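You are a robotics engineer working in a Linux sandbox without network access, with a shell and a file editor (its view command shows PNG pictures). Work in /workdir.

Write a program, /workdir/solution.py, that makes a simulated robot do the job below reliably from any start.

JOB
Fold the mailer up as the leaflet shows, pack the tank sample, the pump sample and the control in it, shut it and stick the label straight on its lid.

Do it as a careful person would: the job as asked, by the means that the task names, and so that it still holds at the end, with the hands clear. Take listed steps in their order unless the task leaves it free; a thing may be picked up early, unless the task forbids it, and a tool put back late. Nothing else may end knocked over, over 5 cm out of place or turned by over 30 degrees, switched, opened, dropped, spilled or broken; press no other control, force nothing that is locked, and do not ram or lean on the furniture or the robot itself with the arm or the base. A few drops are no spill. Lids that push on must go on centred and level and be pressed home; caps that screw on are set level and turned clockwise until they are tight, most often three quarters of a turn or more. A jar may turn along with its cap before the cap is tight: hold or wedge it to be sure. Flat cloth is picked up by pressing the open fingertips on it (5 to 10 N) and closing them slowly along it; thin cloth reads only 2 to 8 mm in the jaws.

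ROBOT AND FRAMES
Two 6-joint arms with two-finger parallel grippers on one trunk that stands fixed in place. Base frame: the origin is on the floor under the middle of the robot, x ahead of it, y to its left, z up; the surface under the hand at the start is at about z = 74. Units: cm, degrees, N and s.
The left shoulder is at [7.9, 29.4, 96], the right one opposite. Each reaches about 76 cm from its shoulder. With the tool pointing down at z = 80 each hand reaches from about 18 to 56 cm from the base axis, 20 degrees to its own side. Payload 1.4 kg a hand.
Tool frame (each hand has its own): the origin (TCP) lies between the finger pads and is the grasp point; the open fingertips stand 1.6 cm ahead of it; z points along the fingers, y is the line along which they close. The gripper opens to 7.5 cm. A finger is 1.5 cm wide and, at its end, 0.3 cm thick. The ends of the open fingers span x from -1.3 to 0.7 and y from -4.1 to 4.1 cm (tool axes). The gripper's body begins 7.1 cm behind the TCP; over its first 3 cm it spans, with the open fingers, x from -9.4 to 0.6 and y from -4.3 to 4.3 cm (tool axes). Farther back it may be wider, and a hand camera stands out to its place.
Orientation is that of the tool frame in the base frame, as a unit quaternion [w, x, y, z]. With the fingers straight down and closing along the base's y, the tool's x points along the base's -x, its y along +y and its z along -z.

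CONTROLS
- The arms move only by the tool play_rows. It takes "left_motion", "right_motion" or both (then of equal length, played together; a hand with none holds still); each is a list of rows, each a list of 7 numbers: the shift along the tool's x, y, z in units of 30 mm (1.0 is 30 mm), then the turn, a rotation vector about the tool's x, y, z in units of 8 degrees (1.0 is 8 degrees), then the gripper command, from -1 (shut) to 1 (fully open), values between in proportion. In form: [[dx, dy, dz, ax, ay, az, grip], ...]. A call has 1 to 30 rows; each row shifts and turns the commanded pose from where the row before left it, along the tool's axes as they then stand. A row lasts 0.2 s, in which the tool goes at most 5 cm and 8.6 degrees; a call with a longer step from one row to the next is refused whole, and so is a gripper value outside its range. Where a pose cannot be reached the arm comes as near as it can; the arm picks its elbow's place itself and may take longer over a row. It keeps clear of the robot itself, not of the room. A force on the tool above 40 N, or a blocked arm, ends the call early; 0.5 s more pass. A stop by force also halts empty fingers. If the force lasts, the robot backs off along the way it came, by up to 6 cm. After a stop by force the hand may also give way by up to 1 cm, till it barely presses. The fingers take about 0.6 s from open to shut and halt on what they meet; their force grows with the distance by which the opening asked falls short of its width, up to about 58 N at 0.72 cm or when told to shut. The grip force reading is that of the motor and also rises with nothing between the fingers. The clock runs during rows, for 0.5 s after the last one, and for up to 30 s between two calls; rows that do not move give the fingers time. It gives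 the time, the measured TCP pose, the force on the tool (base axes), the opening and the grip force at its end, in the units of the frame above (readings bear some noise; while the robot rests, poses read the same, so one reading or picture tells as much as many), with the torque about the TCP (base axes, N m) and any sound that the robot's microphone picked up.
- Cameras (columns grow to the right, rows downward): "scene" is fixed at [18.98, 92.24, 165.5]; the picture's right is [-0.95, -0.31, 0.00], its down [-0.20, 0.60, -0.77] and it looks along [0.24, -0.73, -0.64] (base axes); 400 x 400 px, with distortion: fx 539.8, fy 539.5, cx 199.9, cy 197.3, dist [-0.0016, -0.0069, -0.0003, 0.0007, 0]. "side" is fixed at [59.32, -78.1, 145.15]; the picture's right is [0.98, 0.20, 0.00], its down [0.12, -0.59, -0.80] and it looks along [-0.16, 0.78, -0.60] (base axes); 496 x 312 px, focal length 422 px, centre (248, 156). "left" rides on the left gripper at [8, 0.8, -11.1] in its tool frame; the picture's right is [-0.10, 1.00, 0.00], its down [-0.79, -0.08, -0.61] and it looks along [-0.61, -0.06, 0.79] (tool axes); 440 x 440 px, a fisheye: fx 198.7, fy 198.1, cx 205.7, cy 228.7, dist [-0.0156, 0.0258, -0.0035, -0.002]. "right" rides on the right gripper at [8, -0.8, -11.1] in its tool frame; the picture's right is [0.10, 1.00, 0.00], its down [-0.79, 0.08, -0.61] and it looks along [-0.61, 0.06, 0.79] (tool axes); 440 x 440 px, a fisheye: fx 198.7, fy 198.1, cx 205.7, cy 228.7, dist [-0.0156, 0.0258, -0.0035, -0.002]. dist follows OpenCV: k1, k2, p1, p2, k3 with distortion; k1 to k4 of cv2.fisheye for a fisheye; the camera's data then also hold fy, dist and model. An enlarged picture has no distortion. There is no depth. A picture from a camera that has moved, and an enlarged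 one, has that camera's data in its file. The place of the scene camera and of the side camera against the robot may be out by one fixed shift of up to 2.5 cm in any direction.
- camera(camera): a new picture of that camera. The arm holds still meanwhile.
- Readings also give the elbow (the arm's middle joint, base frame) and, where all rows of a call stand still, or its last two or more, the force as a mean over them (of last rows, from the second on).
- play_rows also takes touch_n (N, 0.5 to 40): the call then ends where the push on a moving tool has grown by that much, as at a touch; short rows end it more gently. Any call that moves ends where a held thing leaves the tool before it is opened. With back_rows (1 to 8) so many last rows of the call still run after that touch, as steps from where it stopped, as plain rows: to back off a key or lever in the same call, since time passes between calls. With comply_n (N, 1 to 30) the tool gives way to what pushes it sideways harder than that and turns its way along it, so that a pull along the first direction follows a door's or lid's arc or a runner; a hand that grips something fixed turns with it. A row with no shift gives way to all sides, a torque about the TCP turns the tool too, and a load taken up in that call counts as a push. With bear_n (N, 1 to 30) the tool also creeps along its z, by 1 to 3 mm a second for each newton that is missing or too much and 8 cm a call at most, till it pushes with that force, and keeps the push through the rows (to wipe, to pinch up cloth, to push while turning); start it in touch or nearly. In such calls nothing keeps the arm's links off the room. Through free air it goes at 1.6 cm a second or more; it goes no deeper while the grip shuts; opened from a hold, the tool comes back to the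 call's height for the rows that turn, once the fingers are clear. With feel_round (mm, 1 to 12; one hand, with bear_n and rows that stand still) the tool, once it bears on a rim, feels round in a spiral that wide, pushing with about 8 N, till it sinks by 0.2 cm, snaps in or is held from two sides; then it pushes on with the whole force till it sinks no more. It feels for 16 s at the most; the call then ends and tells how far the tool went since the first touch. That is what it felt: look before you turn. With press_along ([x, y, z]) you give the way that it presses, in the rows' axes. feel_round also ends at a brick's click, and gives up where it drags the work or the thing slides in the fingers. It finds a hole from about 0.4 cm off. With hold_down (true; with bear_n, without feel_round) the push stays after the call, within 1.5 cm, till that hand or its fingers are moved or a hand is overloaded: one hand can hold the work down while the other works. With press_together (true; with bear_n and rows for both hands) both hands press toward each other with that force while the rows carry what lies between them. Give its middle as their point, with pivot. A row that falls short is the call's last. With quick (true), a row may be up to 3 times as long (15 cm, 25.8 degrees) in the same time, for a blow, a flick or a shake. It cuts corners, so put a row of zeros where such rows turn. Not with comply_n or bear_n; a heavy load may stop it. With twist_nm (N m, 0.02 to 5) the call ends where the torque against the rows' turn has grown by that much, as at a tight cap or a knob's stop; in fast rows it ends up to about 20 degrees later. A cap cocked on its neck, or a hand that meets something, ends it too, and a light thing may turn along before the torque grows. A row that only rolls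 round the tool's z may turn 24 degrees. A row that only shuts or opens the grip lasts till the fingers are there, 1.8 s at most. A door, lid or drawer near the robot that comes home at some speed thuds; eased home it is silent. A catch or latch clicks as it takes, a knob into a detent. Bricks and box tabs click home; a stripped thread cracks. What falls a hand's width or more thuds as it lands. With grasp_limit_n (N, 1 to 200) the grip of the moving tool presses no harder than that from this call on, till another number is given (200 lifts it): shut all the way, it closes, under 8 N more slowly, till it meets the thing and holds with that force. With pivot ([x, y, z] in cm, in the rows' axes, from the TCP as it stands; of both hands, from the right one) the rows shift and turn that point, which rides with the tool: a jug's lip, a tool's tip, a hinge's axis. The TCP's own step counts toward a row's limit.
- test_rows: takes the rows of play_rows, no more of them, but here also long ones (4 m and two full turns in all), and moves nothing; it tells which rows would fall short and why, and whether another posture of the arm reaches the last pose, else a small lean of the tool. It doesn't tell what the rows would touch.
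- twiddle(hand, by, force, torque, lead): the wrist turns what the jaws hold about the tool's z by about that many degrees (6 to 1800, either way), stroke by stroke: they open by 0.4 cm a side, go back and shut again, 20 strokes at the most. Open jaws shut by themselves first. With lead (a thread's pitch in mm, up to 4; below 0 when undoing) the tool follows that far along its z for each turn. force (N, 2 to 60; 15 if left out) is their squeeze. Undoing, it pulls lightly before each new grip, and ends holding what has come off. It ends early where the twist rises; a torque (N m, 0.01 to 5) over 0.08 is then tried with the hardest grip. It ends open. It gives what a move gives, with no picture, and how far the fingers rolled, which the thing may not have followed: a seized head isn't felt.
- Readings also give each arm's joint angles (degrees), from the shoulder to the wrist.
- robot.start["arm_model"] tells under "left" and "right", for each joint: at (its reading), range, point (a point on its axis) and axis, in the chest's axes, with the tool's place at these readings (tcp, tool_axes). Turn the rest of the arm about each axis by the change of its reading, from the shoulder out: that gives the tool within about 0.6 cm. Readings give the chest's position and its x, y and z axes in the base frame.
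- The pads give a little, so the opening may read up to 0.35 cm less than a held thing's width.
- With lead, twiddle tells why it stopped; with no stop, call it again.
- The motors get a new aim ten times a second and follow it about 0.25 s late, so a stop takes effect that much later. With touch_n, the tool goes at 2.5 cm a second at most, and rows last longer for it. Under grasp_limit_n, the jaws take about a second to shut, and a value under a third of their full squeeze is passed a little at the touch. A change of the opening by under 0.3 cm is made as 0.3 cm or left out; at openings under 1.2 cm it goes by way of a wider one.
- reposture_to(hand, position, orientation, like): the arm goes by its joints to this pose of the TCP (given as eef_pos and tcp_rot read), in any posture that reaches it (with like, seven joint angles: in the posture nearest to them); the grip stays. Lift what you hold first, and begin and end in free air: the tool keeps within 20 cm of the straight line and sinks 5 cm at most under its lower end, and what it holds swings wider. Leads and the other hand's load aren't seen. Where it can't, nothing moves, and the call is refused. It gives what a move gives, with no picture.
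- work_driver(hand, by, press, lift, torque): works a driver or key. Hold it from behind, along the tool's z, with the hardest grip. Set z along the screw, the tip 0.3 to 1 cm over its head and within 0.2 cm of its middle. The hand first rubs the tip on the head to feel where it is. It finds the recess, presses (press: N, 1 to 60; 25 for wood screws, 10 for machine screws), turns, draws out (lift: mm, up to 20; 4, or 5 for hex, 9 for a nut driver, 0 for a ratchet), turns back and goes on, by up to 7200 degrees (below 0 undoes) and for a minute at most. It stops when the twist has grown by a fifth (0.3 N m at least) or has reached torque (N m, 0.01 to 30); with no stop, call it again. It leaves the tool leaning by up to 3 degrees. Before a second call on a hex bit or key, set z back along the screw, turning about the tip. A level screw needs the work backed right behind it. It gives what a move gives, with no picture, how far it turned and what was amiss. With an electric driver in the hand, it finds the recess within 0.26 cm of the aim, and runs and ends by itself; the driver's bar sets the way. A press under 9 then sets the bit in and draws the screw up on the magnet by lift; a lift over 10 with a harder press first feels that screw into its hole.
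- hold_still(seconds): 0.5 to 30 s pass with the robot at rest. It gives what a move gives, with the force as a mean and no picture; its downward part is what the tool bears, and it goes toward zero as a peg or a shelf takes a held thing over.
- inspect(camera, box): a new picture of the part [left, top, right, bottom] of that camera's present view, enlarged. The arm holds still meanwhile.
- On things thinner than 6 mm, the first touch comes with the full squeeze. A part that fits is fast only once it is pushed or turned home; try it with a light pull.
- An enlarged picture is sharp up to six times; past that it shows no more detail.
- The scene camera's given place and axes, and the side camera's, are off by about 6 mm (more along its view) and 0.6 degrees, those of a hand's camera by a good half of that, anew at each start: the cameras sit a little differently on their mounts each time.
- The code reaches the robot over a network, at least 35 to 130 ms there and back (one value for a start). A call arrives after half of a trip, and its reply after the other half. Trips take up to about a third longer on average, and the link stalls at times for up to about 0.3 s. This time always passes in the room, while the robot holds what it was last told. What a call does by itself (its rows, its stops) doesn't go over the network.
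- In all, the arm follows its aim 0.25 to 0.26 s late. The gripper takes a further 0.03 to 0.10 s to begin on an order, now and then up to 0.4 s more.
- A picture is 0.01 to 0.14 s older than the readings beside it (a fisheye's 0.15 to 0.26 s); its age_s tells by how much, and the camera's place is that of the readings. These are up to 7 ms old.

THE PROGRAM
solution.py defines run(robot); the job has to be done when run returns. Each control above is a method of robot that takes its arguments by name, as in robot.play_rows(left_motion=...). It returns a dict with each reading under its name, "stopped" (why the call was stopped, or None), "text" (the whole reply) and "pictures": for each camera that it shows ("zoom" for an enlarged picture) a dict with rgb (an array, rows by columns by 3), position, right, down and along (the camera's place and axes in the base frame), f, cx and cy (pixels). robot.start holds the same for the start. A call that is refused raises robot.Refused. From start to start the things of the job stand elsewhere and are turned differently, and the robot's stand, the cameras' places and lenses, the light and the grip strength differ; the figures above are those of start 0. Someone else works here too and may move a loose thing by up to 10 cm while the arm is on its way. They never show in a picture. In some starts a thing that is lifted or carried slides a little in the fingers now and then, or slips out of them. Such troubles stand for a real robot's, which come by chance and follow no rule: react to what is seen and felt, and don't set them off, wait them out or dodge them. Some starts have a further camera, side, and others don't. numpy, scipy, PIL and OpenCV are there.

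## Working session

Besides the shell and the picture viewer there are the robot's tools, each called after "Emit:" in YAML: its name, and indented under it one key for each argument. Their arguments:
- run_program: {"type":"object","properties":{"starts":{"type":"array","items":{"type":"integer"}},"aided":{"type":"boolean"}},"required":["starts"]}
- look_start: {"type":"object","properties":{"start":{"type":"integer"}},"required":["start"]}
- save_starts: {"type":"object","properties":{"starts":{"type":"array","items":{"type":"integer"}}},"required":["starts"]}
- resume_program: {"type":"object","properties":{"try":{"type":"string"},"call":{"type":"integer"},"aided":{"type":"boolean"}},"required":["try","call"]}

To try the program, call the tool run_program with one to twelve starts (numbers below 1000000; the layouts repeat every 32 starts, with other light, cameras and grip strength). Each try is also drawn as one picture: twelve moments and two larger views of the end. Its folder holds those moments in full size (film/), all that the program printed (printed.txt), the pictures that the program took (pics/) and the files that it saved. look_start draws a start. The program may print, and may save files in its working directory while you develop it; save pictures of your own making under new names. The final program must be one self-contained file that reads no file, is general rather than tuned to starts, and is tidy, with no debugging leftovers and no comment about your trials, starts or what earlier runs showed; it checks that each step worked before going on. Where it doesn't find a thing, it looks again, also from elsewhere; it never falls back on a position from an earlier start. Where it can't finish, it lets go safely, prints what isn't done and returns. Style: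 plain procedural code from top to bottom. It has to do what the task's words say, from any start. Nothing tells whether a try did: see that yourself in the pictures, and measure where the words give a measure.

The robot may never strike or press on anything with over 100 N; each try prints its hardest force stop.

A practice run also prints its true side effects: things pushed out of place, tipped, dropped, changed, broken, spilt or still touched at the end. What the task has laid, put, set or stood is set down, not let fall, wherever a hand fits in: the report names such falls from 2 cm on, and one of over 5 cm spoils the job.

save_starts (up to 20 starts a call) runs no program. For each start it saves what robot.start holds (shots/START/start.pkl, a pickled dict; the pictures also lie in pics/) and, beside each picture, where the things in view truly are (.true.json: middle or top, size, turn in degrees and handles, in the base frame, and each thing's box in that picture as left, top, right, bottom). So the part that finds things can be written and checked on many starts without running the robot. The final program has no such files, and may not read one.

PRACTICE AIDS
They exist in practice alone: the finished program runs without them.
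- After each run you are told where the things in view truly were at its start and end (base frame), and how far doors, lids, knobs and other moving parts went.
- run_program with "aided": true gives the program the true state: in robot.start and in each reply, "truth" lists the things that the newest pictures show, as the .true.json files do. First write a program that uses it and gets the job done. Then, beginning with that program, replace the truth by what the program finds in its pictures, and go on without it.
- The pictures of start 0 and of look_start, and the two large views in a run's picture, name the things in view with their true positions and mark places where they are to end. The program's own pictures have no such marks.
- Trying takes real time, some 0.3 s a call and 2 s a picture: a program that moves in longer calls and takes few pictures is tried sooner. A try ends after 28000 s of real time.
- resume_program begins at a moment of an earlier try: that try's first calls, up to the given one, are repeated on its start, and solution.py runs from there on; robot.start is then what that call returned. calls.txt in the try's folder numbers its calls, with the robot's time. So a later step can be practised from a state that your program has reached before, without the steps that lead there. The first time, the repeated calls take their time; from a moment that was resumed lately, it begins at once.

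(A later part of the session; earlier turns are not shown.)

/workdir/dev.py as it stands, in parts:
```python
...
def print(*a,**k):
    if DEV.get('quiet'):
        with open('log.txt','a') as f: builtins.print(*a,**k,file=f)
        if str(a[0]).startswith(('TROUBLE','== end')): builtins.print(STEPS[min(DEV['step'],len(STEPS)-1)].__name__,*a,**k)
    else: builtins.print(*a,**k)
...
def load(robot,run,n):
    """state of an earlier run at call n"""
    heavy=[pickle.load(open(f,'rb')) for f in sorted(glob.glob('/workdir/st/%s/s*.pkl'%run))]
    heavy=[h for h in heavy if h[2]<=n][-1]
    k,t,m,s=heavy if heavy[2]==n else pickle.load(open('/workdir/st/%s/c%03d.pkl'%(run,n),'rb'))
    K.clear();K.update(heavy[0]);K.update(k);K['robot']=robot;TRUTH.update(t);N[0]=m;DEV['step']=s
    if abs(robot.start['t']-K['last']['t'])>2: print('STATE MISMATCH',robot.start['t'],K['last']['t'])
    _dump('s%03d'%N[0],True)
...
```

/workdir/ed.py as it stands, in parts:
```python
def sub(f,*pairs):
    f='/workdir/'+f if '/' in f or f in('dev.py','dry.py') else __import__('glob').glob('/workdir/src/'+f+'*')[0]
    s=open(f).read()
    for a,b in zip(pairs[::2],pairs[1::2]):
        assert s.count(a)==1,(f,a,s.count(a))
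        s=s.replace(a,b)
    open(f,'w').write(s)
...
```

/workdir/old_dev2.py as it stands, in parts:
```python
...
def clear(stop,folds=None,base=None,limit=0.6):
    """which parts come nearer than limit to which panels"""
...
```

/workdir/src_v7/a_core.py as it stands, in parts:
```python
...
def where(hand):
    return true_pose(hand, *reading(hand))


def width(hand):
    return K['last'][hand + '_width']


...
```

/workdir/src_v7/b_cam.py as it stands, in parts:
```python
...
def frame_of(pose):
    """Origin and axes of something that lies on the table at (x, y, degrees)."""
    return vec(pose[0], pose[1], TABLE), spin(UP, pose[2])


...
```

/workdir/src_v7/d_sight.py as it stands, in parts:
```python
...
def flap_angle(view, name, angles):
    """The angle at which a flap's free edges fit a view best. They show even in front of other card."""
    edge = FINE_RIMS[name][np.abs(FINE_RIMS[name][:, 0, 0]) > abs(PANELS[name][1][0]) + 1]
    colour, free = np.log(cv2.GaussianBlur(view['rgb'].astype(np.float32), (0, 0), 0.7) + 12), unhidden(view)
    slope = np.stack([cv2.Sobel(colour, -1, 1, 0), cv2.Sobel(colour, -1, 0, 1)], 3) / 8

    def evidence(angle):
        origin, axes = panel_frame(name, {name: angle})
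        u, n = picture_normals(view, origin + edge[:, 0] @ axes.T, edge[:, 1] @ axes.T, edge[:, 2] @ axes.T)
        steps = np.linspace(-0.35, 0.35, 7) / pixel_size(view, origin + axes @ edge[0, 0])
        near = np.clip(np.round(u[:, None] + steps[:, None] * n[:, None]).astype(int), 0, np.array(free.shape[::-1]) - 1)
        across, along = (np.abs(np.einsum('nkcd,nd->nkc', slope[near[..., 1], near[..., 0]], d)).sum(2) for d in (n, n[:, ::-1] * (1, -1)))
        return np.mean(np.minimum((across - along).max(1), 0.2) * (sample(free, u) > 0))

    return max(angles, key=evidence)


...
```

```bash
cd /workdir; for r in 103 106 110 115 118 119 127; do echo "--- $r"; awk '/^== 4/,/^== 5/' runs/121_start$r/log.txt | cut -c1-150;  grep -m1 '^   w' runs/121_start$r/log.txt; done
```

```text
--- 103
== 4 stand_front_wall call 178 t=323 wall=643
   #184 [39.7 0.1 -84] err [0.1 0 -0.2]  
   #202 [40.1 0 -82] err [0.1 0.1 -0.5]   fr=86(97) LfrE=-9(-3) RfrE=-9(-12)
== 5 fold_right_ears call 202 t=352 wall=742
   w[42 -2 -85] p[36 -2 -90] r[40.5 0 -85] l[42 -2 -95] l[39 -2 -90] f[40.5 0 -85]
--- 106
== 4 stand_front_wall call 163 t=267 wall=560
   #180 [39.8 -0.7 -82] err [0.1 0 -0.3]   fr=87(87) LfrE=-9(-9) LbkE=-3 RfrE=-9(-9)
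== 5 fold_right_ears call 180 t=291 wall=640
   w[40.5 0 -85] p[34.5 0 -85] r[40.5 0 -85] l[40.5 -2 -95] l[40.5 0 -90] f[40.5 0 -85]
--- 110
== 4 stand_front_wall call 675 t=1106 wall=2159
   #681 [40.9 7.9 -90] err [0.1 0.1 0]  
   #698 [41.4 7.6 -87] err [0.2 0 0.1]   fr=85(86) LfrE=-6(-7) LbkE=-3 RfrE=-6(-6)
== 5 fold_right_ears call 698 t=1136 wall=2255
   w[40.5 2 -80] p[36 4 -60] r[40.5 8 -90] l[40.5 -2 -95] l[40.5 0 -90] f[40.5 8 -90]
--- 115
== 4 stand_front_wall call 134 t=218 wall=533
   #140 [39 8.5 -79] err [0.1 -0.1 -0.3]  
   #157 [39.7 8.3 -77] err [0 0 -0.1]   fr=84(85) LfrE=-1(-1) RfrE=-1(-0)
== 5 fold_right_ears call 157 t=248 wall=623
   w[46.5 6 -75] p[40.5 6 -60] r[37.5 8 -85] l[42 -2 -90] l[40.5 0 -85] f[39 8 -80]
--- 118
== 4 stand_front_wall call 149 t=269 wall=589
   #155 [41.5 8.2 -89] err [0 0 0.1]  
   #172 [41.9 7.9 -87] err [0.1 0 0.2]   fr=84(84) LfrE=-1(-0) RfrE=-1(-4)
== 5 fold_right_ears call 172 t=301 wall=684
   w[40.5 4 -75] p[34.5 4 -60] r[40.5 8 -90] l[40.5 -2 -90] l[40.5 0 -90] f[40.5 8 -90]
--- 119
== 4 stand_front_wall call 137 t=241 wall=536
   #143 [37.9 10.1 -85] err [0.1 0 -0.2]  
   #158 [38.9 9.6 -80] err [0.1 0 -0.1]   fr=81(82) LfrE=-1(-1) LbkE=-4 RfrE=-1(-1)
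   #174 [38.9 9.6 -80] err [0.1 0 -0.5]   fr=93(94) LfrE=-34(-5) RfrE=-34(-3)
== 5 fold_right_ears call 174 t=290 wall=690
   w[39 8 -85] p[37.5 10 -90] r[39 10 -85] l[42 2 -95] l[40.5 0 -85] f[39 10 -85]
--- 127
== 4 stand_front_wall call 183 t=292 wall=644
   #189 [40.3 0.5 -89] err [0.2 0.3 0.4]  
   #206 [40.8 0.3 -87] err [-0.1 0.2 1]   fr=87(87) LfrE=-10(4) RfrE=-10(-11)
== 5 fold_right_ears call 206 t=320 wall=731
   w[41.25 0 -85] p[41.25 4 -70] r[41.25 0 -90] l[41.25 -2 -95] l[41.25 0 -90] f[41.25 0 -90]
```

```bash
cd /workdir; cat t_path.py; cat showv.py | head -40; python3 t_path.py 121_96 146 176 r loc | cut -c1-170
```

```text
from dev import *
import sys
run,a,b=sys.argv[1],int(sys.argv[2]),int(sys.argv[3]);hs=sys.argv[4] if sys.argv[4:] else 'lr';loc=len(sys.argv)>5
heavy=[pickle.load(open(f,'rb')) for f in sorted(glob.glob('/workdir/st/%s/s*.pkl'%run))][-1][0]
print('near',heavy['near'])
for n in range(a,b):
    k,t,m,s=pickle.load(open('st/%s/c%03d.pkl'%(run,n),'rb'));K.clear();K.update(heavy);K.update(k)
    o=[]
    for h in HANDS:
        if h[0] not in hs: continue
        p,R=where(h);g,G=K['goal'][h];O,M=frame_of(K['pose']) if loc else (TABLE*UP,np.eye(3))
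        o.append('%s tip%s lag%s/%.0f push%s F%s w%.2f'%(h[0],np.round(M.T@(p+R[:,2]*1.6-O),1),np.round(M.T@(p-g),1),angle_between(R,G),np.round(M.T@K['push'][h][:3]),np.round(M.T@K['last'][h+'_wrist_force']),width(h)))
    print(n,*o)
# showv.py cols size files...: views with the believed mailer drawn, cropped round it
from dev import *
import sys
out=[];cols,size=int(sys.argv[1]),int(sys.argv[2])
for f in sys.argv[3:]:
    d=pickle.load(open(f if '/' in f else glob.glob('views/%s*.pkl'%f)[0],'rb'));v=d['view'];K.update(pose=d['pose'],folds=d['folds'])
    u=project(v,mailer_balls()[:,:3]);h,w=v['rgb'].shape[:2]
    if os.environ.get('AT'):
        a=[float(x) for x in os.environ['AT'].split(',')];u=project(v,place(*a[:3])+np.vstack([np.eye(3),-np.eye(3)])*a[3])
    lo=np.clip(u.min(0)-8,0,[w,h]);hi=np.clip(u.max(0)+8,0,[w,h]);c=(lo+hi)/2;r=max((hi-lo).max()/2,20);s=size/2/r
    im=cv2.warpAffine(v['rgb'][:,:,::-1],np.array([[s,0,size/2-s*c[0]],[0,s,size/2-s*c[1]]]),(size,size),flags=cv2.INTER_CUBIC)
    im=np.uint8(255*(im/255.)**0.65)
    if not os.environ.get('RAW'):
        for n,(o,A) in panel_frames(K['pose'],K['folds']).items():
            cv2.polylines(im,[np.int32(((project(v,o+COARSE_RIMS[n]@A.T)-c)*s+size/2).clip(-3000,3000))],True,(0,255,255),1,cv2.LINE_AA)
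    cv2.putText(im,f[-16:],(3,12),0,0.4,(255,255,255));out.append(im)
while len(out)%cols: out.append(out[0]*0)
cv2.imwrite('v/a.png',np.vstack([np.hstack(out[i:i+cols]) for i in range(0,len(out),cols)]))
near 24.75
146 r tip[24.6 -8.1 12.3] lag[0.1 -0.1 -0.3]/0 push[0 0 0] F[0 0 0] w3.01
147 r tip[2.4 -9.8 2.4] lag[0.4 -0.2 0]/0 push[0 0 0] F[2 -2 2] w0.00
148 r tip[2 -8.8 3.1] lag[0 -0.4 -0.7]/1 push[-2 1 -2] F[1 -2 -1] w0.00
149 r tip[2.3 -7.7 4] lag[0.3 -0.5 -0.5]/1 push[0 1 1] F[4 -4 -1] w0.00
150 r tip[2.4 -6 5.1] lag[0.3 0 0.1]/1 push[-1 2 2] F[-1 -1 2] w0.00
151 r tip[2.2 -5 4.7] lag[0.2 -0.5 -0.3]/1 push[-2 3 -1] F[6 -8 2] w0.00
152 r tip[2.3 -4.1 3.8] lag[0.3 -1 -0.7]/2 push[-3 3 -2] F[4 -7 2] w0.00
153 r tip[2.4 -3.5 2.8] lag[0.3 -1.5 -0.9]/3 push[-3 5 -3] F[4 -8 1] w0.00
154 r tip[2.6 -2.7 1.4] lag[0.6 -1.7 -1]/4 push[-3 6 -5] F[5 -8 3] w0.00
155 r tip[2.9 -2 1.4] lag[0.9 -1.2 -0.9]/3 push[-4 9 -5] F[2 -6 3] w0.00
156 r tip[2.9 -2 1.3] lag[0.9 -1.1 -0.9]/3 push[-4 9 -5] F[4 -7 3] w0.00
157 r tip[2.1 -7.2 4.3] lag[0.1 0.1 -0.3]/1 push[0 0 0] F[-3 4 -2] w0.00
158 r tip[3.4 -9.9 10.7] lag[-0.3 0.2 -0.1]/0 push[0 0 0] F[-1 2 0] w0.00
159 r tip[3.4 -9.9 10.7] lag[-0.3 0.2 -0.1]/0 push[0 0 0] F[-1 2 0] w0.00
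160 r tip[3.4 -9.9 10.7] lag[-0.3 0.2 -0.1]/0 push[0 0 0] F[-1 2 0] w0.00
161 r tip[2.1 -11.3 10.7] lag[-0.3 0.2 -0.1]/0 push[0 0 0] F[-1 2 0] w0.00
162 r tip[2.1 -9.9 2.6] lag[0.1 -0.3 0.2]/0 push[0 0 0] F[4 -3 2] w0.00
163 r tip[2.3 -9 3] lag[0.3 -0.6 -0.9]/1 push[-1 2 -4] F[4 -4 1] w0.00
164 r tip[2.3 -8.3 3.6] lag[0.3 -0.6 -0.7]/2 push[-1 2 -1] F[2 -3 -2] w0.00
165 r tip[2.4 -6.8 4.7] lag[0.4 -0.2 -0.1]/1 push[-1 2 1] F[4 -5 1] w0.00
166 r tip[2.2 -5.9 4.6] lag[0.2 -0.8 -0.4]/2 push[-3 2 -1] F[3 -7 0] w0.00
167 r tip[2.3 -5 4.1] lag[0.3 -0.9 -0.8]/2 push[-3 4 -3] F[6 -10 1] w0.00
168 r tip[2.4 -4 3.5] lag[0.4 -1.1 -0.9]/2 push[-3 5 -3] F[3 -5 2] w0.00
169 r tip[2.4 -3 2.9] lag[0.3 -1.3 -0.7]/3 push[-3 6 -4] F[5 -9 3] w0.00
170 r tip[2.1 -2.4 1.7] lag[0.1 -1.6 -0.6]/4 push[-3 7 -7] F[5 -13 7] w0.00
171 r tip[2.1 -2.4 1.7] lag[0.1 -1.5 -0.6]/4 push[-3 7 -7] F[3 -7 5] w0.00
172 r tip[2.2 -7.3 4.3] lag[0.2 -0.1 -0.3]/1 push[0 0 0] F[-2 2 -1] w0.00
173 r tip[3.6 -9.7 10.7] lag[0 0.3 0]/0 push[0 0 0] F[-1 2 0] w0.00
174 r tip[3.6 -9.7 10.7] lag[0 0.3 0]/0 push[0 0 0] F[-1 2 0] w0.00
175 r tip[3.6 -9.7 10.7] lag[0 0.3 0]/0 push[0 0 0] F[-1 2 0] w0.00
```

```bash
cd /workdir; python3 t_path.py 121_106 163 180 lr loc | cut -c1-220;python3 t_path.py 121_98 153 168 lr loc | cut -c1-220; ls views | grep -E '^121_(96|98|109)_' | tr '\n' ' '
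```

```text
near 25.75
163 l tip[-8.2 5.5 4.4] lag[0.3 -0.6 -0.4]/1 push[0 0 -8] F[3 -5 5] w0.25 r tip[19.7 -5.8 12.5] lag[0 0 -0.1]/0 push[0 0 0] F[-1 0 -2] w3.02
164 l tip[-8.2 5.6 4.4] lag[0.3 -0.6 -0.4]/1 push[0 0 -8] F[1 -3 6] w0.25 r tip[2 -9.3 3.1] lag[0 -0.1 0.1]/0 push[0 0 0] F[5 -4 2] w0.00
165 l tip[-8.2 5.6 4.4] lag[0.3 -0.6 -0.4]/1 push[0 0 -8] F[0 -1 6] w0.25 r tip[2.3 -8.2 3.6] lag[0.2 -0.4 -0.6]/1 push[-1 0 -2] F[2 -3 -1] w0.00
166 l tip[-8.2 5.6 4.4] lag[0.3 -0.6 -0.4]/1 push[0 0 -8] F[0 -1 6] w0.25 r tip[2.2 -6.7 4.7] lag[0.2 -0.2 -0.1]/1 push[0 0 2] F[1 -1 -2] w0.00
167 l tip[-8.2 5.6 4.4] lag[0.3 -0.6 -0.4]/1 push[0 -1 -8] F[1 1 6] w0.25 r tip[2.3 -5.4 5.1] lag[0.3 -0.4 0.1]/1 push[-1 1 1] F[2 -4 0] w0.00
168 l tip[-8.1 5.5 4.4] lag[0.4 -0.7 -0.4]/2 push[1 -1 -8] F[0 1 6] w0.25 r tip[2.2 -4.4 4.1] lag[0.2 -0.8 -0.6]/2 push[-2 3 -4] F[-1 -1 1] w0.00
169 l tip[-8.1 5.5 4.4] lag[0.4 -0.6 -0.4]/2 push[1 -2 -8] F[0 -5 7] w0.25 r tip[2.2 -3.2 3.6] lag[0.2 -0.8 -0.5]/2 push[-2 3 -4] F[2 -4 2] w0.00
170 l tip[-8.1 5.5 4.4] lag[0.4 -0.7 -0.4]/2 push[1 -2 -8] F[0 -1 5] w0.25 r tip[2.1 -2 2.8] lag[0.1 -0.7 -0.2]/1 push[-2 3 -5] F[4 -9 5] w0.00
171 l tip[-8.1 5.5 4.4] lag[0.4 -0.7 -0.4]/2 push[1 -2 -8] F[0 1 7] w0.25 r tip[2.1 -1.8 2.6] lag[0.1 -0.9 0.3]/2 push[-2 4 -6] F[5 -12 10] w0.00
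172 l tip[-8 5.4 4.5] lag[0.5 -0.8 -0.4]/2 push[1 -4 -8] F[-1 -1 9] w0.25 r tip[2.1 -1.6 2.5] lag[0.1 -0.8 0.2]/2 push[-2 8 -11] F[3 -8 11] w0.00
173 l tip[-8 5.3 4.5] lag[0.5 -0.8 -0.4]/2 push[1 -5 -8] F[-1 5 10] w0.25 r tip[2.1 -1.5 2.4] lag[0.1 -0.7 0.1]/2 push[-3 10 -15] F[3 -10 14] w0.00
174 l tip[-8 5.3 4.4] lag[0.5 -0.8 -0.4]/2 push[1 -5 -8] F[-3 0 10] w0.25 r tip[2.1 -1.4 2.3] lag[0.1 -0.6 0]/2 push[-3 10 -16] F[4 -11 14] w0.00
175 l tip[-8 5.3 4.4] lag[0.5 -0.8 -0.4]/2 push[1 -5 -8] F[-2 2 10] w0.25 r tip[2.1 -1.3 2.2] lag[0.1 -0.5 -0.1]/2 push[-3 10 -16] F[3 -8 12] w0.00
176 l tip[-8.3 5.7 4.4] lag[0.2 -0.5 -0.5]/2 push[0 0 -8] F[1 -2 7] w0.25 r tip[2 -7.1 4.5] lag[0 0.1 0]/0 push[0 0 0] F[-1 2 0] w0.00
177 l tip[-8.3 5.7 4.4] lag[0.2 -0.5 -0.5]/1 push[0 0 -8] F[0 -1 6] w0.25 r tip[3.4 -9.7 10.8] lag[-0.3 0.3 0]/0 push[0 0 0] F[-1 1 -1] w0.00
178 l tip[-8.3 5.7 4.4] lag[0.2 -0.5 -0.5]/1 push[0 0 -8] F[0 -1 6] w0.25 r tip[3.4 -9.7 10.8] lag[-0.3 0.3 0]/0 push[0 0 0] F[-1 1 -1] w0.00
179 l tip[-8.3 5.7 4.4] lag[0.2 -0.5 -0.5]/1 push[0 0 -8] F[0 -1 6] w0.25 r tip[3.4 -9.7 10.8] lag[-0.3 0.3 0]/0 push[0 0 0] F[-1 1 -1] w0.00
near 24.75
153 l tip[-8.4 4.8 4.5] lag[-0.2 -0.3 -0.5]/2 push[0 0 -10] F[0 0 9] w0.23 r tip[23.9 -9.1 12.6] lag[-0.2 0.1 0]/0 push[0 0 0] F[-1 0 0] w3.04
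154 l tip[-8.4 4.8 4.5] lag[-0.2 -0.3 -0.5]/2 push[0 0 -10] F[1 -1 9] w0.23 r tip[2.2 -9.8 1.8] lag[0.2 0 0]/0 push[0 0 0] F[2 -3 1] w0.00
155 l tip[-8.2 4.8 4.5] lag[0 -0.3 -0.5]/2 push[0 0 -10] F[-2 1 9] w0.23 r tip[2.1 -9.1 3] lag[0.1 -0.3 -0.5]/1 push[-1 -1 0] F[1 -1 -2] w0.00
156 l tip[-8.2 4.8 4.5] lag[0 -0.4 -0.5]/2 push[0 0 -10] F[-1 0 10] w0.23 r tip[2.2 -7.7 4.3] lag[0.2 -0.2 -0.1]/1 push[0 0 2] F[3 -3 -1] w0.00
157 l tip[-8.2 4.9 4.5] lag[0 -0.3 -0.5]/2 push[0 -1 -10] F[0 1 10] w0.23 r tip[2.2 -6 5.3] lag[0.1 -0.1 0.3]/0 push[0 2 2] F[5 -5 0] w0.00
158 l tip[-8.1 4.9 4.5] lag[0.1 -0.3 -0.5]/2 push[1 -1 -10] F[0 0 9] w0.23 r tip[2.1 -5.3 4.4] lag[0.1 -0.8 -0.6]/2 push[-1 2 -2] F[4 -6 1] w0.00
159 l tip[-8.1 4.9 4.5] lag[0.1 -0.3 -0.5]/2 push[0 -2 -10] F[-1 1 9] w0.23 r tip[2.3 -4.6 4] lag[0.2 -1.3 -0.7]/3 push[-1 3 -2] F[6 -9 1] w0.00
160 l tip[-8.1 4.9 4.5] lag[0.1 -0.3 -0.5]/2 push[1 -3 -10] F[0 -2 12] w0.26 r tip[2.8 -3.8 3] lag[0.7 -1.3 -1.1]/3 push[-1 5 -4] F[3 -8 1] w0.00
161 l tip[-8 4.9 4.5] lag[0.1 -0.2 -0.5]/2 push[1 -3 -10] F[-1 -1 10] w0.26 r tip[2.9 -2.9 2.3] lag[0.8 -1.6 -0.8]/4 push[-3 6 -5] F[3 -8 4] w0.00
162 l tip[-8 4.9 4.5] lag[0.2 -0.3 -0.5]/2 push[2 -4 -10] F[-3 3 10] w0.26 r tip[2.6 -1.9 1.7] lag[0.6 -1 -0.6]/2 push[-4 8 -7] F[5 -9 6] w0.00
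163 l tip[-8 4.9 4.5] lag[0.2 -0.3 -0.5]/2 push[2 -4 -10] F[-3 2 10] w0.26 r tip[2.6 -1.9 1.7] lag[0.6 -1 -0.6]/2 push[-4 8 -7] F[3 -7 5] w0.00
164 l tip[-8.2 5.2 4.5] lag[0 0 -0.5]/2 push[0 0 -10] F[0 2 8] w0.23 r tip[2.2 -7.3 4.2] lag[0.2 0 -0.3]/1 push[0 0 0] F[-1 2 0] w0.00
165 l tip[-8.2 5.1 4.5] lag[0 0 -0.5]/2 push[0 0 -10] F[0 2 8] w0.23 r tip[3.8 -10 10.7] lag[0.1 0 -0.1]/0 push[0 0 0] F[-3 2 0] w0.00
166 l tip[-8.2 5.1 4.5] lag[0 0 -0.5]/2 push[0 0 -10] F[0 2 8] w0.23 r tip[3.8 -10 10.7] lag[0.1 0 -0.1]/0 push[0 0 0] F[-3 2 0] w0.00
167 l tip[-8.2 5.1 4.5] lag[0 0 -0.5]/2 push[0 0 -10] F[0 2 8] w0.23 r tip[3.8 -10 10.7] lag[0.1 0 -0.1]/0 push[0 0 0] F[-3 2 0] w0.00
121_109_006_left.pkl 121_109_008_left.pkl 121_109_010_left.pkl 121_109_012_left.pkl 121_109_014_left.pkl 121_109_018_right.pkl 121_109_020_right.pkl 121_109_022_right.pkl 121_109_024_right.pkl 121_109_026_right.pkl 121_109_028_right.pkl 121_109_032_left.pkl 121_109_034_scene.pkl 121_109_035_side.pkl 121_109_036_scene.pkl 121_109_037_side.pkl 121_109_039_left.pkl 121_109_041_right.pkl 121_109_042_scene.pkl 121_109_043_side.pkl 121_109_044_left.pkl 121_109_045_right.pkl 121_109_049_scene.pkl 121_109_050_side.pkl 121_109_051_left.pkl 121_109_052_right.pkl 121_109_057_scene.pkl 121_109_058_side.pkl 121_109_059_left.pkl 121_109_060_right.pkl 121_109_068_scene.pkl 121_109_069_side.pkl 121_109_070_left.pkl 121_109_071_right.pkl 121_109_078_scene.pkl 121_109_079_side.pkl 121_109_080_left.pkl 121_109_081_right.pkl 121_109_095_scene.pkl 121_109_096_side.pkl 121_109_097_left.pkl 121_109_098_right.pkl 121_109_105_scene.pkl 121_109_106_side.pkl 121_109_107_left.pkl 121_109_108_right.pkl 121_109_115_scene.pkl 121_109_116_side.pkl 121_109_117_left.pkl 121_109_118_right.pkl 121_109_125_scene.pkl 121_109_126_side.pkl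 121_109_127_left.pkl 121_109_128_right.pkl 121_109_135_scene.pkl 121_109_136_side.pkl 121_109_137_left.pkl 121_109_138_right.pkl 121_109_145_scene.pkl 121_109_146_side.pkl 121_109_147_left.pkl 121_109_148_right.pkl 121_109_149_scene.pkl 121_109_150_side.pkl 121_109_151_left.pkl 121_109_152_right.pkl 121_109_168_scene.pkl 121_109_169_side.pkl 121_109_170_right.pkl 121_109_174_scene.pkl 121_109_175_side.pkl 121_109_176_right.pkl 121_109_189_scene.pkl 121_109_190_side.pkl 121_109_191_right.pkl 121_109_195_scene.pkl 121_109_196_side.pkl 121_109_197_right.pkl 121_109_213_scene.pkl 121_109_214_side.pkl 121_109_215_right.pkl 121_109_216_right.pkl 121_109_220_scene.pkl 121_109_221_side.pkl 121_109_222_right.pkl 121_109_237_scene.pkl 121_109_238_side.pkl 121_109_239_right.pkl 121_109_240_right.pkl 121_109_253_scene.pkl 121_109_254_side.pkl 121_109_255_right.pkl 121_109_256_right.pkl 121_109_260_scene.pkl 121_109_261_side.pkl 121_109_262_right.pkl 121_109_274_scene.pkl 121_109_275_side.pkl 121_109_276_right.pkl 121_109_280_scene.pkl 121_109_281_side.pkl 121_109_282_right.pkl 121_109_312_scene.pkl 121_109_313_side.pkl 121_109_314_left.pkl 121_109_315_right.pkl 121_109_316_scene.pkl 121_109_317_side.pkl 121_109_318_left.pkl 121_109_319_right.pkl 121_109_328_scene.pkl 121_109_329_side.pkl 121_109_330_right.pkl 121_109_352_scene.pkl 121_109_353_side.pkl 121_109_354_left.pkl 121_109_355_right.pkl 121_109_356_scene.pkl 121_109_357_side.pkl 121_109_358_left.pkl 121_109_359_right.pkl 121_109_390_scene.pkl 121_96_006_left.pkl 121_96_008_left.pkl 121_96_010_left.pkl 121_96_012_left.pkl 121_96_014_left.pkl 121_96_018_right.pkl 121_96_020_right.pkl 121_96_022_right.pkl 121_96_024_right.pkl 121_96_026_right.pkl 121_96_028_right.pkl 121_96_032_left.pkl 121_96_034_scene.pkl 121_96_035_side.pkl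 121_96_036_scene.pkl 121_96_037_side.pkl 121_96_039_left.pkl 121_96_041_right.pkl 121_96_042_scene.pkl 121_96_043_side.pkl 121_96_044_left.pkl 121_96_045_right.pkl 121_96_047_left.pkl 121_96_059_scene.pkl 121_96_060_side.pkl 121_96_061_left.pkl 121_96_062_right.pkl 121_96_067_scene.pkl 121_96_068_side.pkl 121_96_069_left.pkl 121_96_070_right.pkl 121_96_078_scene.pkl 121_96_079_side.pkl 121_96_080_right.pkl 121_96_087_scene.pkl 121_96_088_side.pkl 121_96_089_right.pkl 121_96_096_scene.pkl 121_96_097_side.pkl 121_96_098_right.pkl 121_96_105_scene.pkl 121_96_106_side.pkl 121_96_107_right.pkl 121_96_109_left.pkl 121_96_119_scene.pkl 121_96_120_side.pkl 121_96_121_right.pkl 121_96_138_scene.pkl 121_96_139_side.pkl 121_96_140_right.pkl 121_96_144_scene.pkl 121_96_145_side.pkl 121_96_146_right.pkl 121_96_159_scene.pkl 121_96_160_side.pkl 121_96_161_right.pkl 121_96_174_scene.pkl 121_96_175_side.pkl 121_96_176_right.pkl 121_96_180_scene.pkl 121_96_181_side.pkl 121_96_182_right.pkl 121_96_198_scene.pkl 121_96_199_side.pkl 121_96_200_right.pkl 121_96_201_right.pkl 121_96_205_scene.pkl 121_96_206_side.pkl 121_96_207_right.pkl 121_96_211_scene.pkl 121_96_212_side.pkl 121_96_213_right.pkl 121_96_226_scene.pkl 121_96_227_side.pkl 121_96_228_right.pkl 121_96_229_right.pkl 121_96_233_scene.pkl 121_96_234_side.pkl 121_96_235_right.pkl 121_96_247_scene.pkl 121_96_248_side.pkl 121_96_249_right.pkl 121_96_253_scene.pkl 121_96_254_side.pkl 121_96_255_right.pkl 121_96_282_scene.pkl 121_96_283_side.pkl 121_96_284_right.pkl 121_96_285_scene.pkl 121_96_286_side.pkl 121_96_287_right.pkl 121_96_296_scene.pkl 121_96_297_side.pkl 121_96_298_right.pkl 121_96_321_scene.pkl 121_96_322_side.pkl 121_96_323_right.pkl 121_96_324_scene.pkl 121_96_325_side.pkl 121_96_326_right.pkl 121_96_354_scene.pkl 121_98_006_left.pkl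 121_98_008_left.pkl 121_98_010_left.pkl 121_98_012_left.pkl 121_98_014_left.pkl 121_98_018_right.pkl 121_98_020_right.pkl 121_98_022_right.pkl 121_98_024_right.pkl 121_98_026_right.pkl 121_98_028_right.pkl 121_98_032_left.pkl 121_98_034_scene.pkl 121_98_035_side.pkl 121_98_036_scene.pkl 121_98_037_side.pkl 121_98_039_left.pkl 121_98_041_right.pkl 121_98_042_scene.pkl 121_98_043_side.pkl 121_98_044_left.pkl 121_98_045_right.pkl 121_98_047_left.pkl 121_98_059_scene.pkl 121_98_060_side.pkl 121_98_061_left.pkl 121_98_062_right.pkl 121_98_067_scene.pkl 121_98_068_side.pkl 121_98_069_left.pkl 121_98_070_right.pkl 121_98_074_scene.pkl 121_98_075_side.pkl 121_98_076_left.pkl 121_98_077_right.pkl 121_98_082_scene.pkl 121_98_083_side.pkl 121_98_084_left.pkl 121_98_085_right.pkl 121_98_093_scene.pkl 121_98_094_side.pkl 121_98_095_left.pkl 121_98_096_right.pkl 121_98_103_scene.pkl 121_98_104_side.pkl 121_98_105_left.pkl 121_98_106_right.pkl 121_98_113_scene.pkl 121_98_114_side.pkl 121_98_115_left.pkl 121_98_116_right.pkl 121_98_123_scene.pkl 121_98_124_side.pkl 121_98_125_left.pkl 121_98_126_right.pkl 121_98_127_scene.pkl 121_98_128_side.pkl 121_98_129_left.pkl 121_98_130_right.pkl 121_98_147_scene.pkl 121_98_148_right.pkl 121_98_152_scene.pkl 121_98_153_right.pkl 121_98_166_scene.pkl 121_98_167_side.pkl 121_98_168_right.pkl 121_98_172_scene.pkl 121_98_173_side.pkl 121_98_174_right.pkl 121_98_190_scene.pkl 121_98_191_side.pkl 121_98_192_right.pkl 121_98_193_right.pkl 121_98_205_scene.pkl 121_98_206_side.pkl 121_98_207_right.pkl 121_98_231_scene.pkl 121_98_232_side.pkl 121_98_233_left.pkl 121_98_234_scene.pkl 121_98_235_side.pkl 121_98_236_left.pkl 121_98_245_scene.pkl 121_98_246_side.pkl 121_98_267_scene.pkl 121_98_268_side.pkl 121_98_269_left.pkl 121_98_270_scene.pkl 121_98_271_side.pkl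 121_98_272_left.pkl 121_98_298_scene.pkl 
```

```bash
cd /workdir; cat src/d_mailer.py | head -60; cat > t_g.py <<'E'
from dev import *
import sys,re
for d in sorted(glob.glob('runs/121_*')+glob.glob('runs/117_*')):
    run=os.path.basename(d).replace('start','');log=open(d+'/log.txt').read()
    m=re.search(r'== 4 \w+ call (\d+)',log);m5=re.search(r'== 5 \w+ call (\d+)',log)
    if not m5: continue
    heavy=[pickle.load(open(f,'rb')) for f in sorted(glob.glob('/workdir/st/%s/s*.pkl'%run))][-1][0];o=[]
    for n in (int(m[1]),int(m5[1])):
        k,t,_,s=pickle.load(open('st/%s/c%03d.pkl'%(run,n),'rb'));K.clear();K.update(heavy);K.update(k)
        p,R=where('left');O,M=frame_of(K['pose']);y=M.T@R[:,2]
        o.append('%s yaw%.0f w%.2f %.0fN'%(np.round(M.T@(p+R[:,2]*1.6-O),1),np.degrees(np.arctan2(y[1],y[0])),width('left'),K['last']['left_gripper_force']))
    s5=log[log.index('== 5'):log.index('== 6')] if '== 6' in log else ''
    print(run,*o,re.findall(r' fr=(\d+)',log[log.index('== 4'):log.index('== 5')]),re.findall(r'RbkE=(-?\d+)',s5))
E
python3 t_g.py
```

```text
# ---------------------------------------------------------------- the mailer's panels

def both_sides(half):
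    return half + [(-x, y) for x, y in half[::-1]]


# Each panel on the flat blank: what it hangs on, a point of its crease, the way outward from it, and its outline.
PANELS = {'base': (None, (0, 0), (0, 0), both_sides([(8.79, -5.15), (8.79, 5.15)])),
          'front': ('base', (0, -5.15), (0, -1), both_sides([(8.5, -10.87), (8.5, -5.15)])),
          'back': ('base', (0, 5.15), (0, 1), both_sides([(8.5, 5.15), (8.5, 10.95)])),
          'lid': ('back', (0, 10.95), (0, 1), both_sides([(7.7, 10.95), (7.7, 20.9)])),
          'tuck': ('lid', (0, 20.9), (0, 1), both_sides([(7.27, 20.9), (7.27, 23.7), (7.1, 24.55), (6.62, 25.28),
                                                         (5.9, 25.76), (5.07, 25.93)]))}
for side_name, s_ in (('right', 1), ('left', -1)):
    for name_, parent_, hinge_, outline_ in (
            ('front ear', 'front', (8.48, -8), [(8.48, -10.7), (10.67, -10.53), (13.2, -9.07), (13.2, -5.78), (8.48, -5.45)]),
            ('back ear', 'back', (8.48, 8), [(8.48, 5.45), (13.2, 5.78), (13.2, 9.07), (10.67, 10.53), (8.48, 10.7)]),
            ('outer', 'base', (8.79, 0), [(8.79, -5.25), (14.6, -5.25), (14.6, 5.25), (8.79, 5.25)]),
            ('top', side_name + ' outer', (14.6, 0), [(14.6, -4.9), (15.24, -4.85), (15.24, 4.85), (14.6, 4.9)]),
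            ('inner', side_name + ' top', (15.24, 0), [(15.24, -4.82), (20.88, -4.53), (20.88, 4.53), (15.24, 4.82)]),
            ('wing', 'lid', (7.64, 16), [(7.64, 11.2), (8.9, 11.45), (9.95, 12.1), (11.0, 13.1), (11.9, 14.25),
                                         (12.6, 15.35), (12.6, 18.41), (7.64, 20.25)])):
        PANELS[side_name + ' ' + name_] = (parent_, (s_ * hinge_[0], hinge_[1]), (s_, 0), [(s_ * x, y) for x, y in outline_][::s_])
ACROSS = {'right': 1, 'left': -1}
SPRING = 20


def panel_frame(name, folds=None, base=None):
    """Origin and axes that take a point of the flat blank (z from the card's middle) to where it is on a panel."""
    parent, hinge, outward, _ = PANELS[name]
    if parent is None:
        origin, axes = frame_of(K['pose']) if base is None else base
        return origin + axes[:, 2] * CARD / 2, axes
    origin, axes = panel_frame(parent, folds, base)
    angle = folds[name] if folds and name in folds else K['folds'].get(name, 0.0)
    fold, hinge = spin((outward[1], -outward[0], 0), angle), vec(*hinge, 0)
    return origin + axes @ (hinge - fold @ hinge), axes @ fold


def panel_frames(pose, folds):
    """The frames of all panels at once."""
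    origin, axes = frame_of(pose)
    frames = {'base': (origin + UP * CARD / 2, axes)}
    for name, (parent, hinge, outward, _) in list(PANELS.items())[1:]:
        (origin, axes), hinge = frames[parent], vec(*hinge, 0)
        fold = turn(vec(outward[1], -outward[0], 0) * np.radians(folds.get(name, 0.0)))
        frames[name] = origin + axes @ (hinge - fold @ hinge), axes @ fold
    return frames


def on_panel(name, x, y, z=0.0, folds=None, base=None):
    origin, axes = panel_frame(name, folds, base)
    return origin + axes @ vec(x, y, z)


def place(x, y, z):
    """A point given in the mailer's frame."""
    origin, axes = frame_of(K['pose'])
117_65 [-7.9 5.3 4.7] yaw0 w0.24 56N [-7.9 5.3 4.7] yaw-2 w0.24 56N ['83'] ['76']
117_67 [-8 5.3 4.7] yaw-0 w0.23 59N [-8 5.3 4.6] yaw-4 w0.23 59N ['83'] ['81']
117_68 [-8.2 5.5 4.4] yaw-1 w0.24 58N [-8.2 5.5 4.3] yaw-5 w0.24 58N ['86'] ['80']
117_69 [-7.6 5.3 5.1] yaw-1 w0.25 56N [-7.4 5.4 4.9] yaw-3 w0.25 56N ['86'] ['84']
117_70 [-8.3 5.4 4.4] yaw-1 w0.23 52N [-8.3 5.5 4.4] yaw-4 w0.23 52N ['88'] ['78']
117_72 [-8.3 5.4 4.4] yaw-1 w0.24 55N [-8.2 5.1 4.3] yaw-4 w0.24 55N ['89'] ['83']
117_73 [-8.3 5.4 4.6] yaw-1 w0.24 55N [-8.1 5.1 4.7] yaw-3 w0.24 55N ['88'] ['81']
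117_81 [-7.8 5.3 4.7] yaw-1 w0.23 51N [-7.8 5.2 4.6] yaw-3 w0.24 51N ['89', '91', '91'] ['92']
117_85 [-8.1 5.3 4.9] yaw-0 w0.23 55N [-8 5 4.9] yaw-2 w0.23 55N ['86'] ['82']
117_87 [-8.3 5.5 4.4] yaw-1 w0.25 53N [-8.1 5.3 4.5] yaw-4 w0.25 53N ['87'] ['36']
117_89 [-8.1 5.5 4.6] yaw-0 w0.23 57N [-8.1 5.3 4.7] yaw-3 w0.23 57N ['82', '90'] ['82']
121_103 [-7.9 5.4 4.8] yaw-0 w0.24 55N [-7.7 5.4 4.8] yaw-3 w0.24 55N ['86'] ['78']
121_106 [-8.2 5.5 4.4] yaw-1 w0.25 51N [-8.3 5.4 4.4] yaw-4 w0.25 51N ['87'] ['35', '81']
121_109 [-8.7 5.7 4.5] yaw-1 w0.22 56N [-8.5 5.5 4.5] yaw-10 w0.22 58N ['79'] ['1', '40', '78']
121_110 [-8.2 5.5 4.8] yaw-1 w0.22 60N [-8.1 5.5 4.7] yaw-4 w0.22 60N ['85'] ['35', '81']
121_114 [-8.5 5.5 4.3] yaw-2 w0.23 54N [-8.4 5.5 4.3] yaw-5 w0.23 54N ['87'] ['35', '82']
121_115 [-8.2 5.5 4.7] yaw-1 w0.22 58N [-8 5.4 4.7] yaw-3 w0.25 58N ['84'] ['79']
121_118 [-8 5.5 4.9] yaw0 w0.24 54N [-7.7 5.3 4.9] yaw-3 w0.24 55N ['84'] ['82']
121_119 [-8.5 5.7 4.3] yaw-1 w0.23 54N [-8.2 5.5 4.4] yaw-6 w0.23 52N ['81', '93'] ['36', '84']
121_127 [-7.9 5.3 4.6] yaw-1 w0.22 52N [-7.8 5.4 4.5] yaw-4 w0.24 53N ['87'] ['76']
121_96 [-8.6 5.5 4.9] yaw-0 w0.22 58N [-8.3 5.3 4.9] yaw-6 w0.22 58N ['54', '78'] ['35', '82']
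121_98 [-8.3 5.5 4.5] yaw-1 w0.23 55N [-8.1 5.5 4.5] yaw-6 w0.23 55N ['78'] ['82']
```

```bash
cd /workdir; python3 showv.py 3 400 121_98_166 121_98_167 121_98_168 121_109_189 121_109_190 121_109_191
```

```text
(no output)
```

View /workdir/v/a.png

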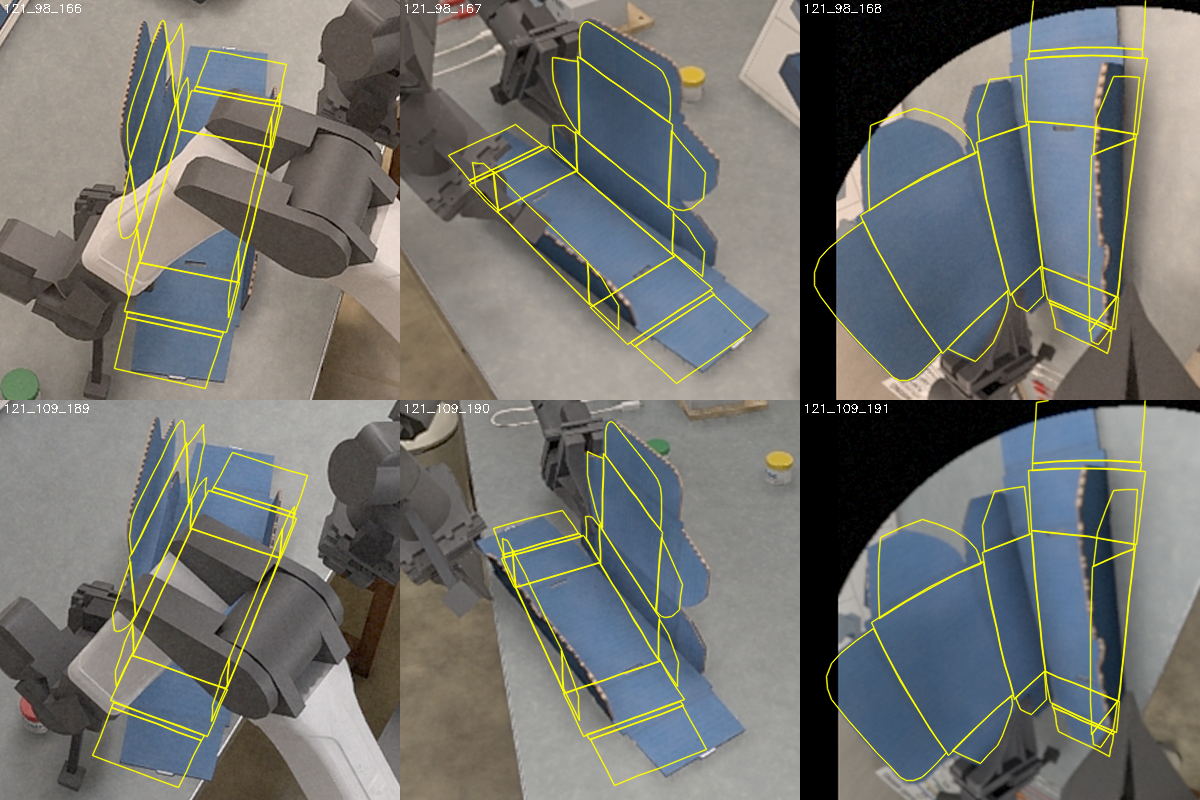

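```bash
cd /workdir; cat ed.py; python3 - <<'E'
from ed import *
sub('d_s',"""    edge = FINE_RIMS[name][np.abs(FINE_RIMS[name][:, 0, 0]) > abs(PANELS[name][1][0]) + 1]
""","""    _, hinge, outward, _ = PANELS[name]
    edge = FINE_RIMS[name][(FINE_RIMS[name][:, 0, :2] - hinge) @ outward > 1]
""")
E
cat > t_fr.py <<'E'
from dev import *
import sys,re
for d in sorted(glob.glob('runs/121_*')+glob.glob('runs/117_*')):
    run=os.path.basename(d).replace('start','');log=open(d+'/log.txt').read()
    if '== 5' not in log: continue
    heavy=[pickle.load(open(f,'rb')) for f in sorted(glob.glob('/workdir/st/%s/s*.pkl'%run))][-1][0];o=[]
    for n,t,b in re.findall(r'#(\d+) .* fr=(\d+)\((\d+)\)',log[log.index('== 4'):log.index('== 5')]):
        n=int(n);k,_,_,s=pickle.load(open('st/%s/c%03d.pkl'%(run,n),'rb'));K.clear();K.update(heavy);K.update(k)
        f=glob.glob('views/%s_%03d_right.pkl'%(run,n))
        if f: o.append('true %s fit %s edge %s'%(t,b,flap_angle(pickle.load(open(f[0],'rb'))['view'],'front',range(44,111,2))))
    print(run,*o)
E
python3 t_fr.py
```

```text
def sub(f,*pairs):
    f='/workdir/'+f if '/' in f or f in('dev.py','dry.py') else __import__('glob').glob('/workdir/src/'+f+'*')[0]
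    s=open(f).read()
    for a,b in zip(pairs[::2],pairs[1::2]):
        assert s.count(a)==1,(f,a,s.count(a))
        s=s.replace(a,b)
    open(f,'w').write(s)
def cut(f,start,end,new):
    """replace from start up to (not including) end"""
    f=__import__('glob').glob('/workdir/src/'+f+'*')[0];s=open(f).read()
    assert s.count(start)==1,(f,start,s.count(start))
    i=s.index(start);j=len(s) if end is None else s.index(end,i+1)
    open(f,'w').write(s[:i]+new+s[j:])
117_65 true 83 fit 84 edge 84
117_67 true 83 fit 84 edge 82
117_68 true 86 fit 86 edge 90
117_69 true 86 fit 87 edge 90
117_70 true 88 fit 89 edge 90
117_72 true 89 fit 87 edge 90
117_73 true 88 fit 92 edge 90
117_81 true 89 fit 72 edge 90 true 91 fit 74 edge 90 true 91 fit 85 edge 94
117_85 true 86 fit 87 edge 94
117_87 true 87 fit 88 edge 88
117_89 true 82 fit 82 edge 88 true 90 fit 90 edge 92
121_103 true 86 fit 97 edge 86
121_106 true 87 fit 87 edge 90
121_109 true 79 fit 87 edge 60
121_110 true 85 fit 86 edge 88
121_114 true 87 fit 89 edge 86
121_115 true 84 fit 85 edge 86
121_118 true 84 fit 84 edge 84
121_119 true 81 fit 82 edge 84 true 93 fit 94 edge 98
121_127 true 87 fit 87 edge 88
121_96 true 54 fit 54 edge 50 true 78 fit 80 edge 76
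121_98 true 78 fit 102 edge 62
```

```bash
cd /workdir; awk '/^== 6/,/^== 7/' runs/121_start114/log.txt | cut -c1-170; python3 t_path.py 121_114 220 237 lr loc | cut -c1-200; ls views | grep -E '^121_114_2[1-5]' | tr '\n' ' '; python3 showv.py 4 330 121_114_218 121_114_219 121_114_220 121_114_24[0-9]_scene 121_98_205 121_98_206 121_98_207 121_98_232
```

```text
== 6 fold_right_side call 220 t=382 wall=968
TROUBLE 235 fold_right_side the right side wall did not click home
   #247 [39.3 10.3 -84] err [0.1 0.1 0]   fr=87(88) ~bk=71(73) ~RfrE=86 ~Router=0(0) ~Rtop=0(-1) ~Rinner=0(-3)
   #250 [39.3 10.3 -84] err [0.1 0.1 0]   ~bk=71(73)
   ! 264 heard: click | stopped in row 26 (right hand): the held thing left the tool; the commanded pose is now the measured one
== 7 fold_left_ears call 273 t=498 wall=1339
near 20.5
220 l tip[-8.2 5.7 4.2] lag[0 -0.2 -0.6]/1 push[0 0 -10] F[-1 0 9] w0.23 r tip[18.9 1.2 7.8] lag[0 0.1 -0.1]/0 push[0 0 0] F[0 -2 0] w4.68
221 l tip[-8.2 5.7 4.2] lag[0 -0.2 -0.6]/1 push[0 0 -10] F[-1 -1 8] w0.23 r tip[24.2 0.2 12] lag[0.1 0.2 0.2]/1 push[0 0 0] F[2 1 2] w0.95
222 l tip[-9 5.4 12.7] lag[-0.1 -0.2 -0.6]/1 push[0 0 0] F[0 -1 -1] w0.23 r tip[24.2 0.2 12] lag[0.1 0.2 0.2]/1 push[0 0 0] F[0 0 1] w0.95
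223 l tip[-9.1 5.4 12.7] lag[-0.2 -0.2 -0.6]/2 push[0 0 0] F[1 0 -1] w0.23 r tip[21 0 6.8] lag[0 0 0.2]/0 push[0 0 0] F[0 0 2] w4.97
224 l tip[-8 5.9 5.5] lag[0.2 0.2 0.7]/1 push[0 0 0] F[0 1 3] w0.23 r tip[14.2 -0.1 8] lag[0 -0.1 0.2]/0 push[0 0 0] F[1 -1 1] w4.97
225 l tip[-8.3 5.7 4.3] lag[-0.1 0 -0.5]/1 push[0 0 -10] F[-1 -1 9] w0.23 r tip[14.2 -0.1 8] lag[0 -0.1 0.2]/0 push[0 0 0] F[0 -1 1] w4.97
226 l tip[-8.3 5.7 4.3] lag[-0.1 0 -0.5]/1 push[0 0 -10] F[-1 1 7] w0.23 r tip[9.5 -0.4 8.9] lag[-0.4 -0.4 0.4]/1 push[-2 0 0] F[0 1 -1] w4.97
227 l tip[-8.3 5.7 4.3] lag[-0.1 0 -0.5]/1 push[0 0 -10] F[-2 0 7] w0.23 r tip[7.3 -0.9 3] lag[1 -0.9 -1.8]/4 push[0 0 -4] F[1 1 1] w5.36
228 l tip[-8.3 5.7 4.3] lag[-0.2 0.1 -0.5]/1 push[0 0 -10] F[-1 -1 8] w0.23 r tip[8.4 -0.7 2] lag[0.6 -0.6 -1.8]/3 push[0 0 -17] F[10 -9 24] w4.34
229 l tip[-8.3 5.7 4.3] lag[-0.1 0 -0.5]/1 push[0 0 -10] F[-1 0 8] w0.23 r tip[9.1 -0.7 1] lag[0.5 -0.7 -1]/2 push[0 0 -3] F[1 0 0] w1.06
230 l tip[-8.3 5.7 4.3] lag[-0.2 0.1 -0.5]/1 push[0 0 -10] F[-1 -1 8] w0.23 r tip[8.4 -1.1 1] lag[-0.1 -1 -1]/4 push[0 0 -3] F[3 0 2] w0.36
231 l tip[-8.6 5.9 4.3] lag[-0.4 0.2 -0.5]/1 push[0 0 -10] F[-2 1 8] w0.23 r tip[7.9 -1.7 0.6] lag[0 -1.6 -1.3]/5 push[0 0 -10] F[1 -1 10] w0.79
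232 l tip[-8.6 5.9 4.3] lag[-0.4 0.2 -0.5]/1 push[0 0 -10] F[-3 -1 6] w0.23 r tip[7.9 -1 0.9] lag[-0.1 -0.9 -1]/3 push[0 0 0] F[-1 0 -2] w0.31
233 l tip[-8.6 5.9 4.3] lag[-0.4 0.3 -0.5]/1 push[0 0 -10] F[-2 0 6] w0.23 r tip[7.9 -1 0.9] lag[-0.1 -0.9 -1]/3 push[0 0 0] F[1 -1 -2] w0.31
234 l tip[-8.6 5.9 4.3] lag[-0.4 0.3 -0.5]/1 push[0 0 -10] F[-1 0 8] w0.23 r tip[8 -0.4 1.4] lag[0 -0.3 -0.6]/1 push[0 0 0] F[-1 0 -1] w3.01
235 l tip[-8.6 5.9 4.3] lag[-0.4 0.3 -0.5]/1 push[0 0 -10] F[-2 0 9] w0.23 r tip[7.6 -3.8 8.4] lag[0.1 0.5 -0.3]/0 push[0 0 0] F[-5 4 -2] w3.01
236 l tip[-8.6 5.9 4.3] lag[-0.4 0.2 -0.5]/1 push[0 0 -10] F[-2 0 8] w0.23 r tip[7.5 -4 8.3] lag[0 0.3 -0.3]/0 push[0 0 0] F[-2 1 -1] w3.01
121_114_218_scene.pkl 121_114_219_side.pkl 121_114_220_right.pkl 121_114_245_scene.pkl 121_114_246_side.pkl 121_114_247_left.pkl 121_114_248_scene.pkl 121_114_249_side.pkl 121_114_250_left.pkl 
```

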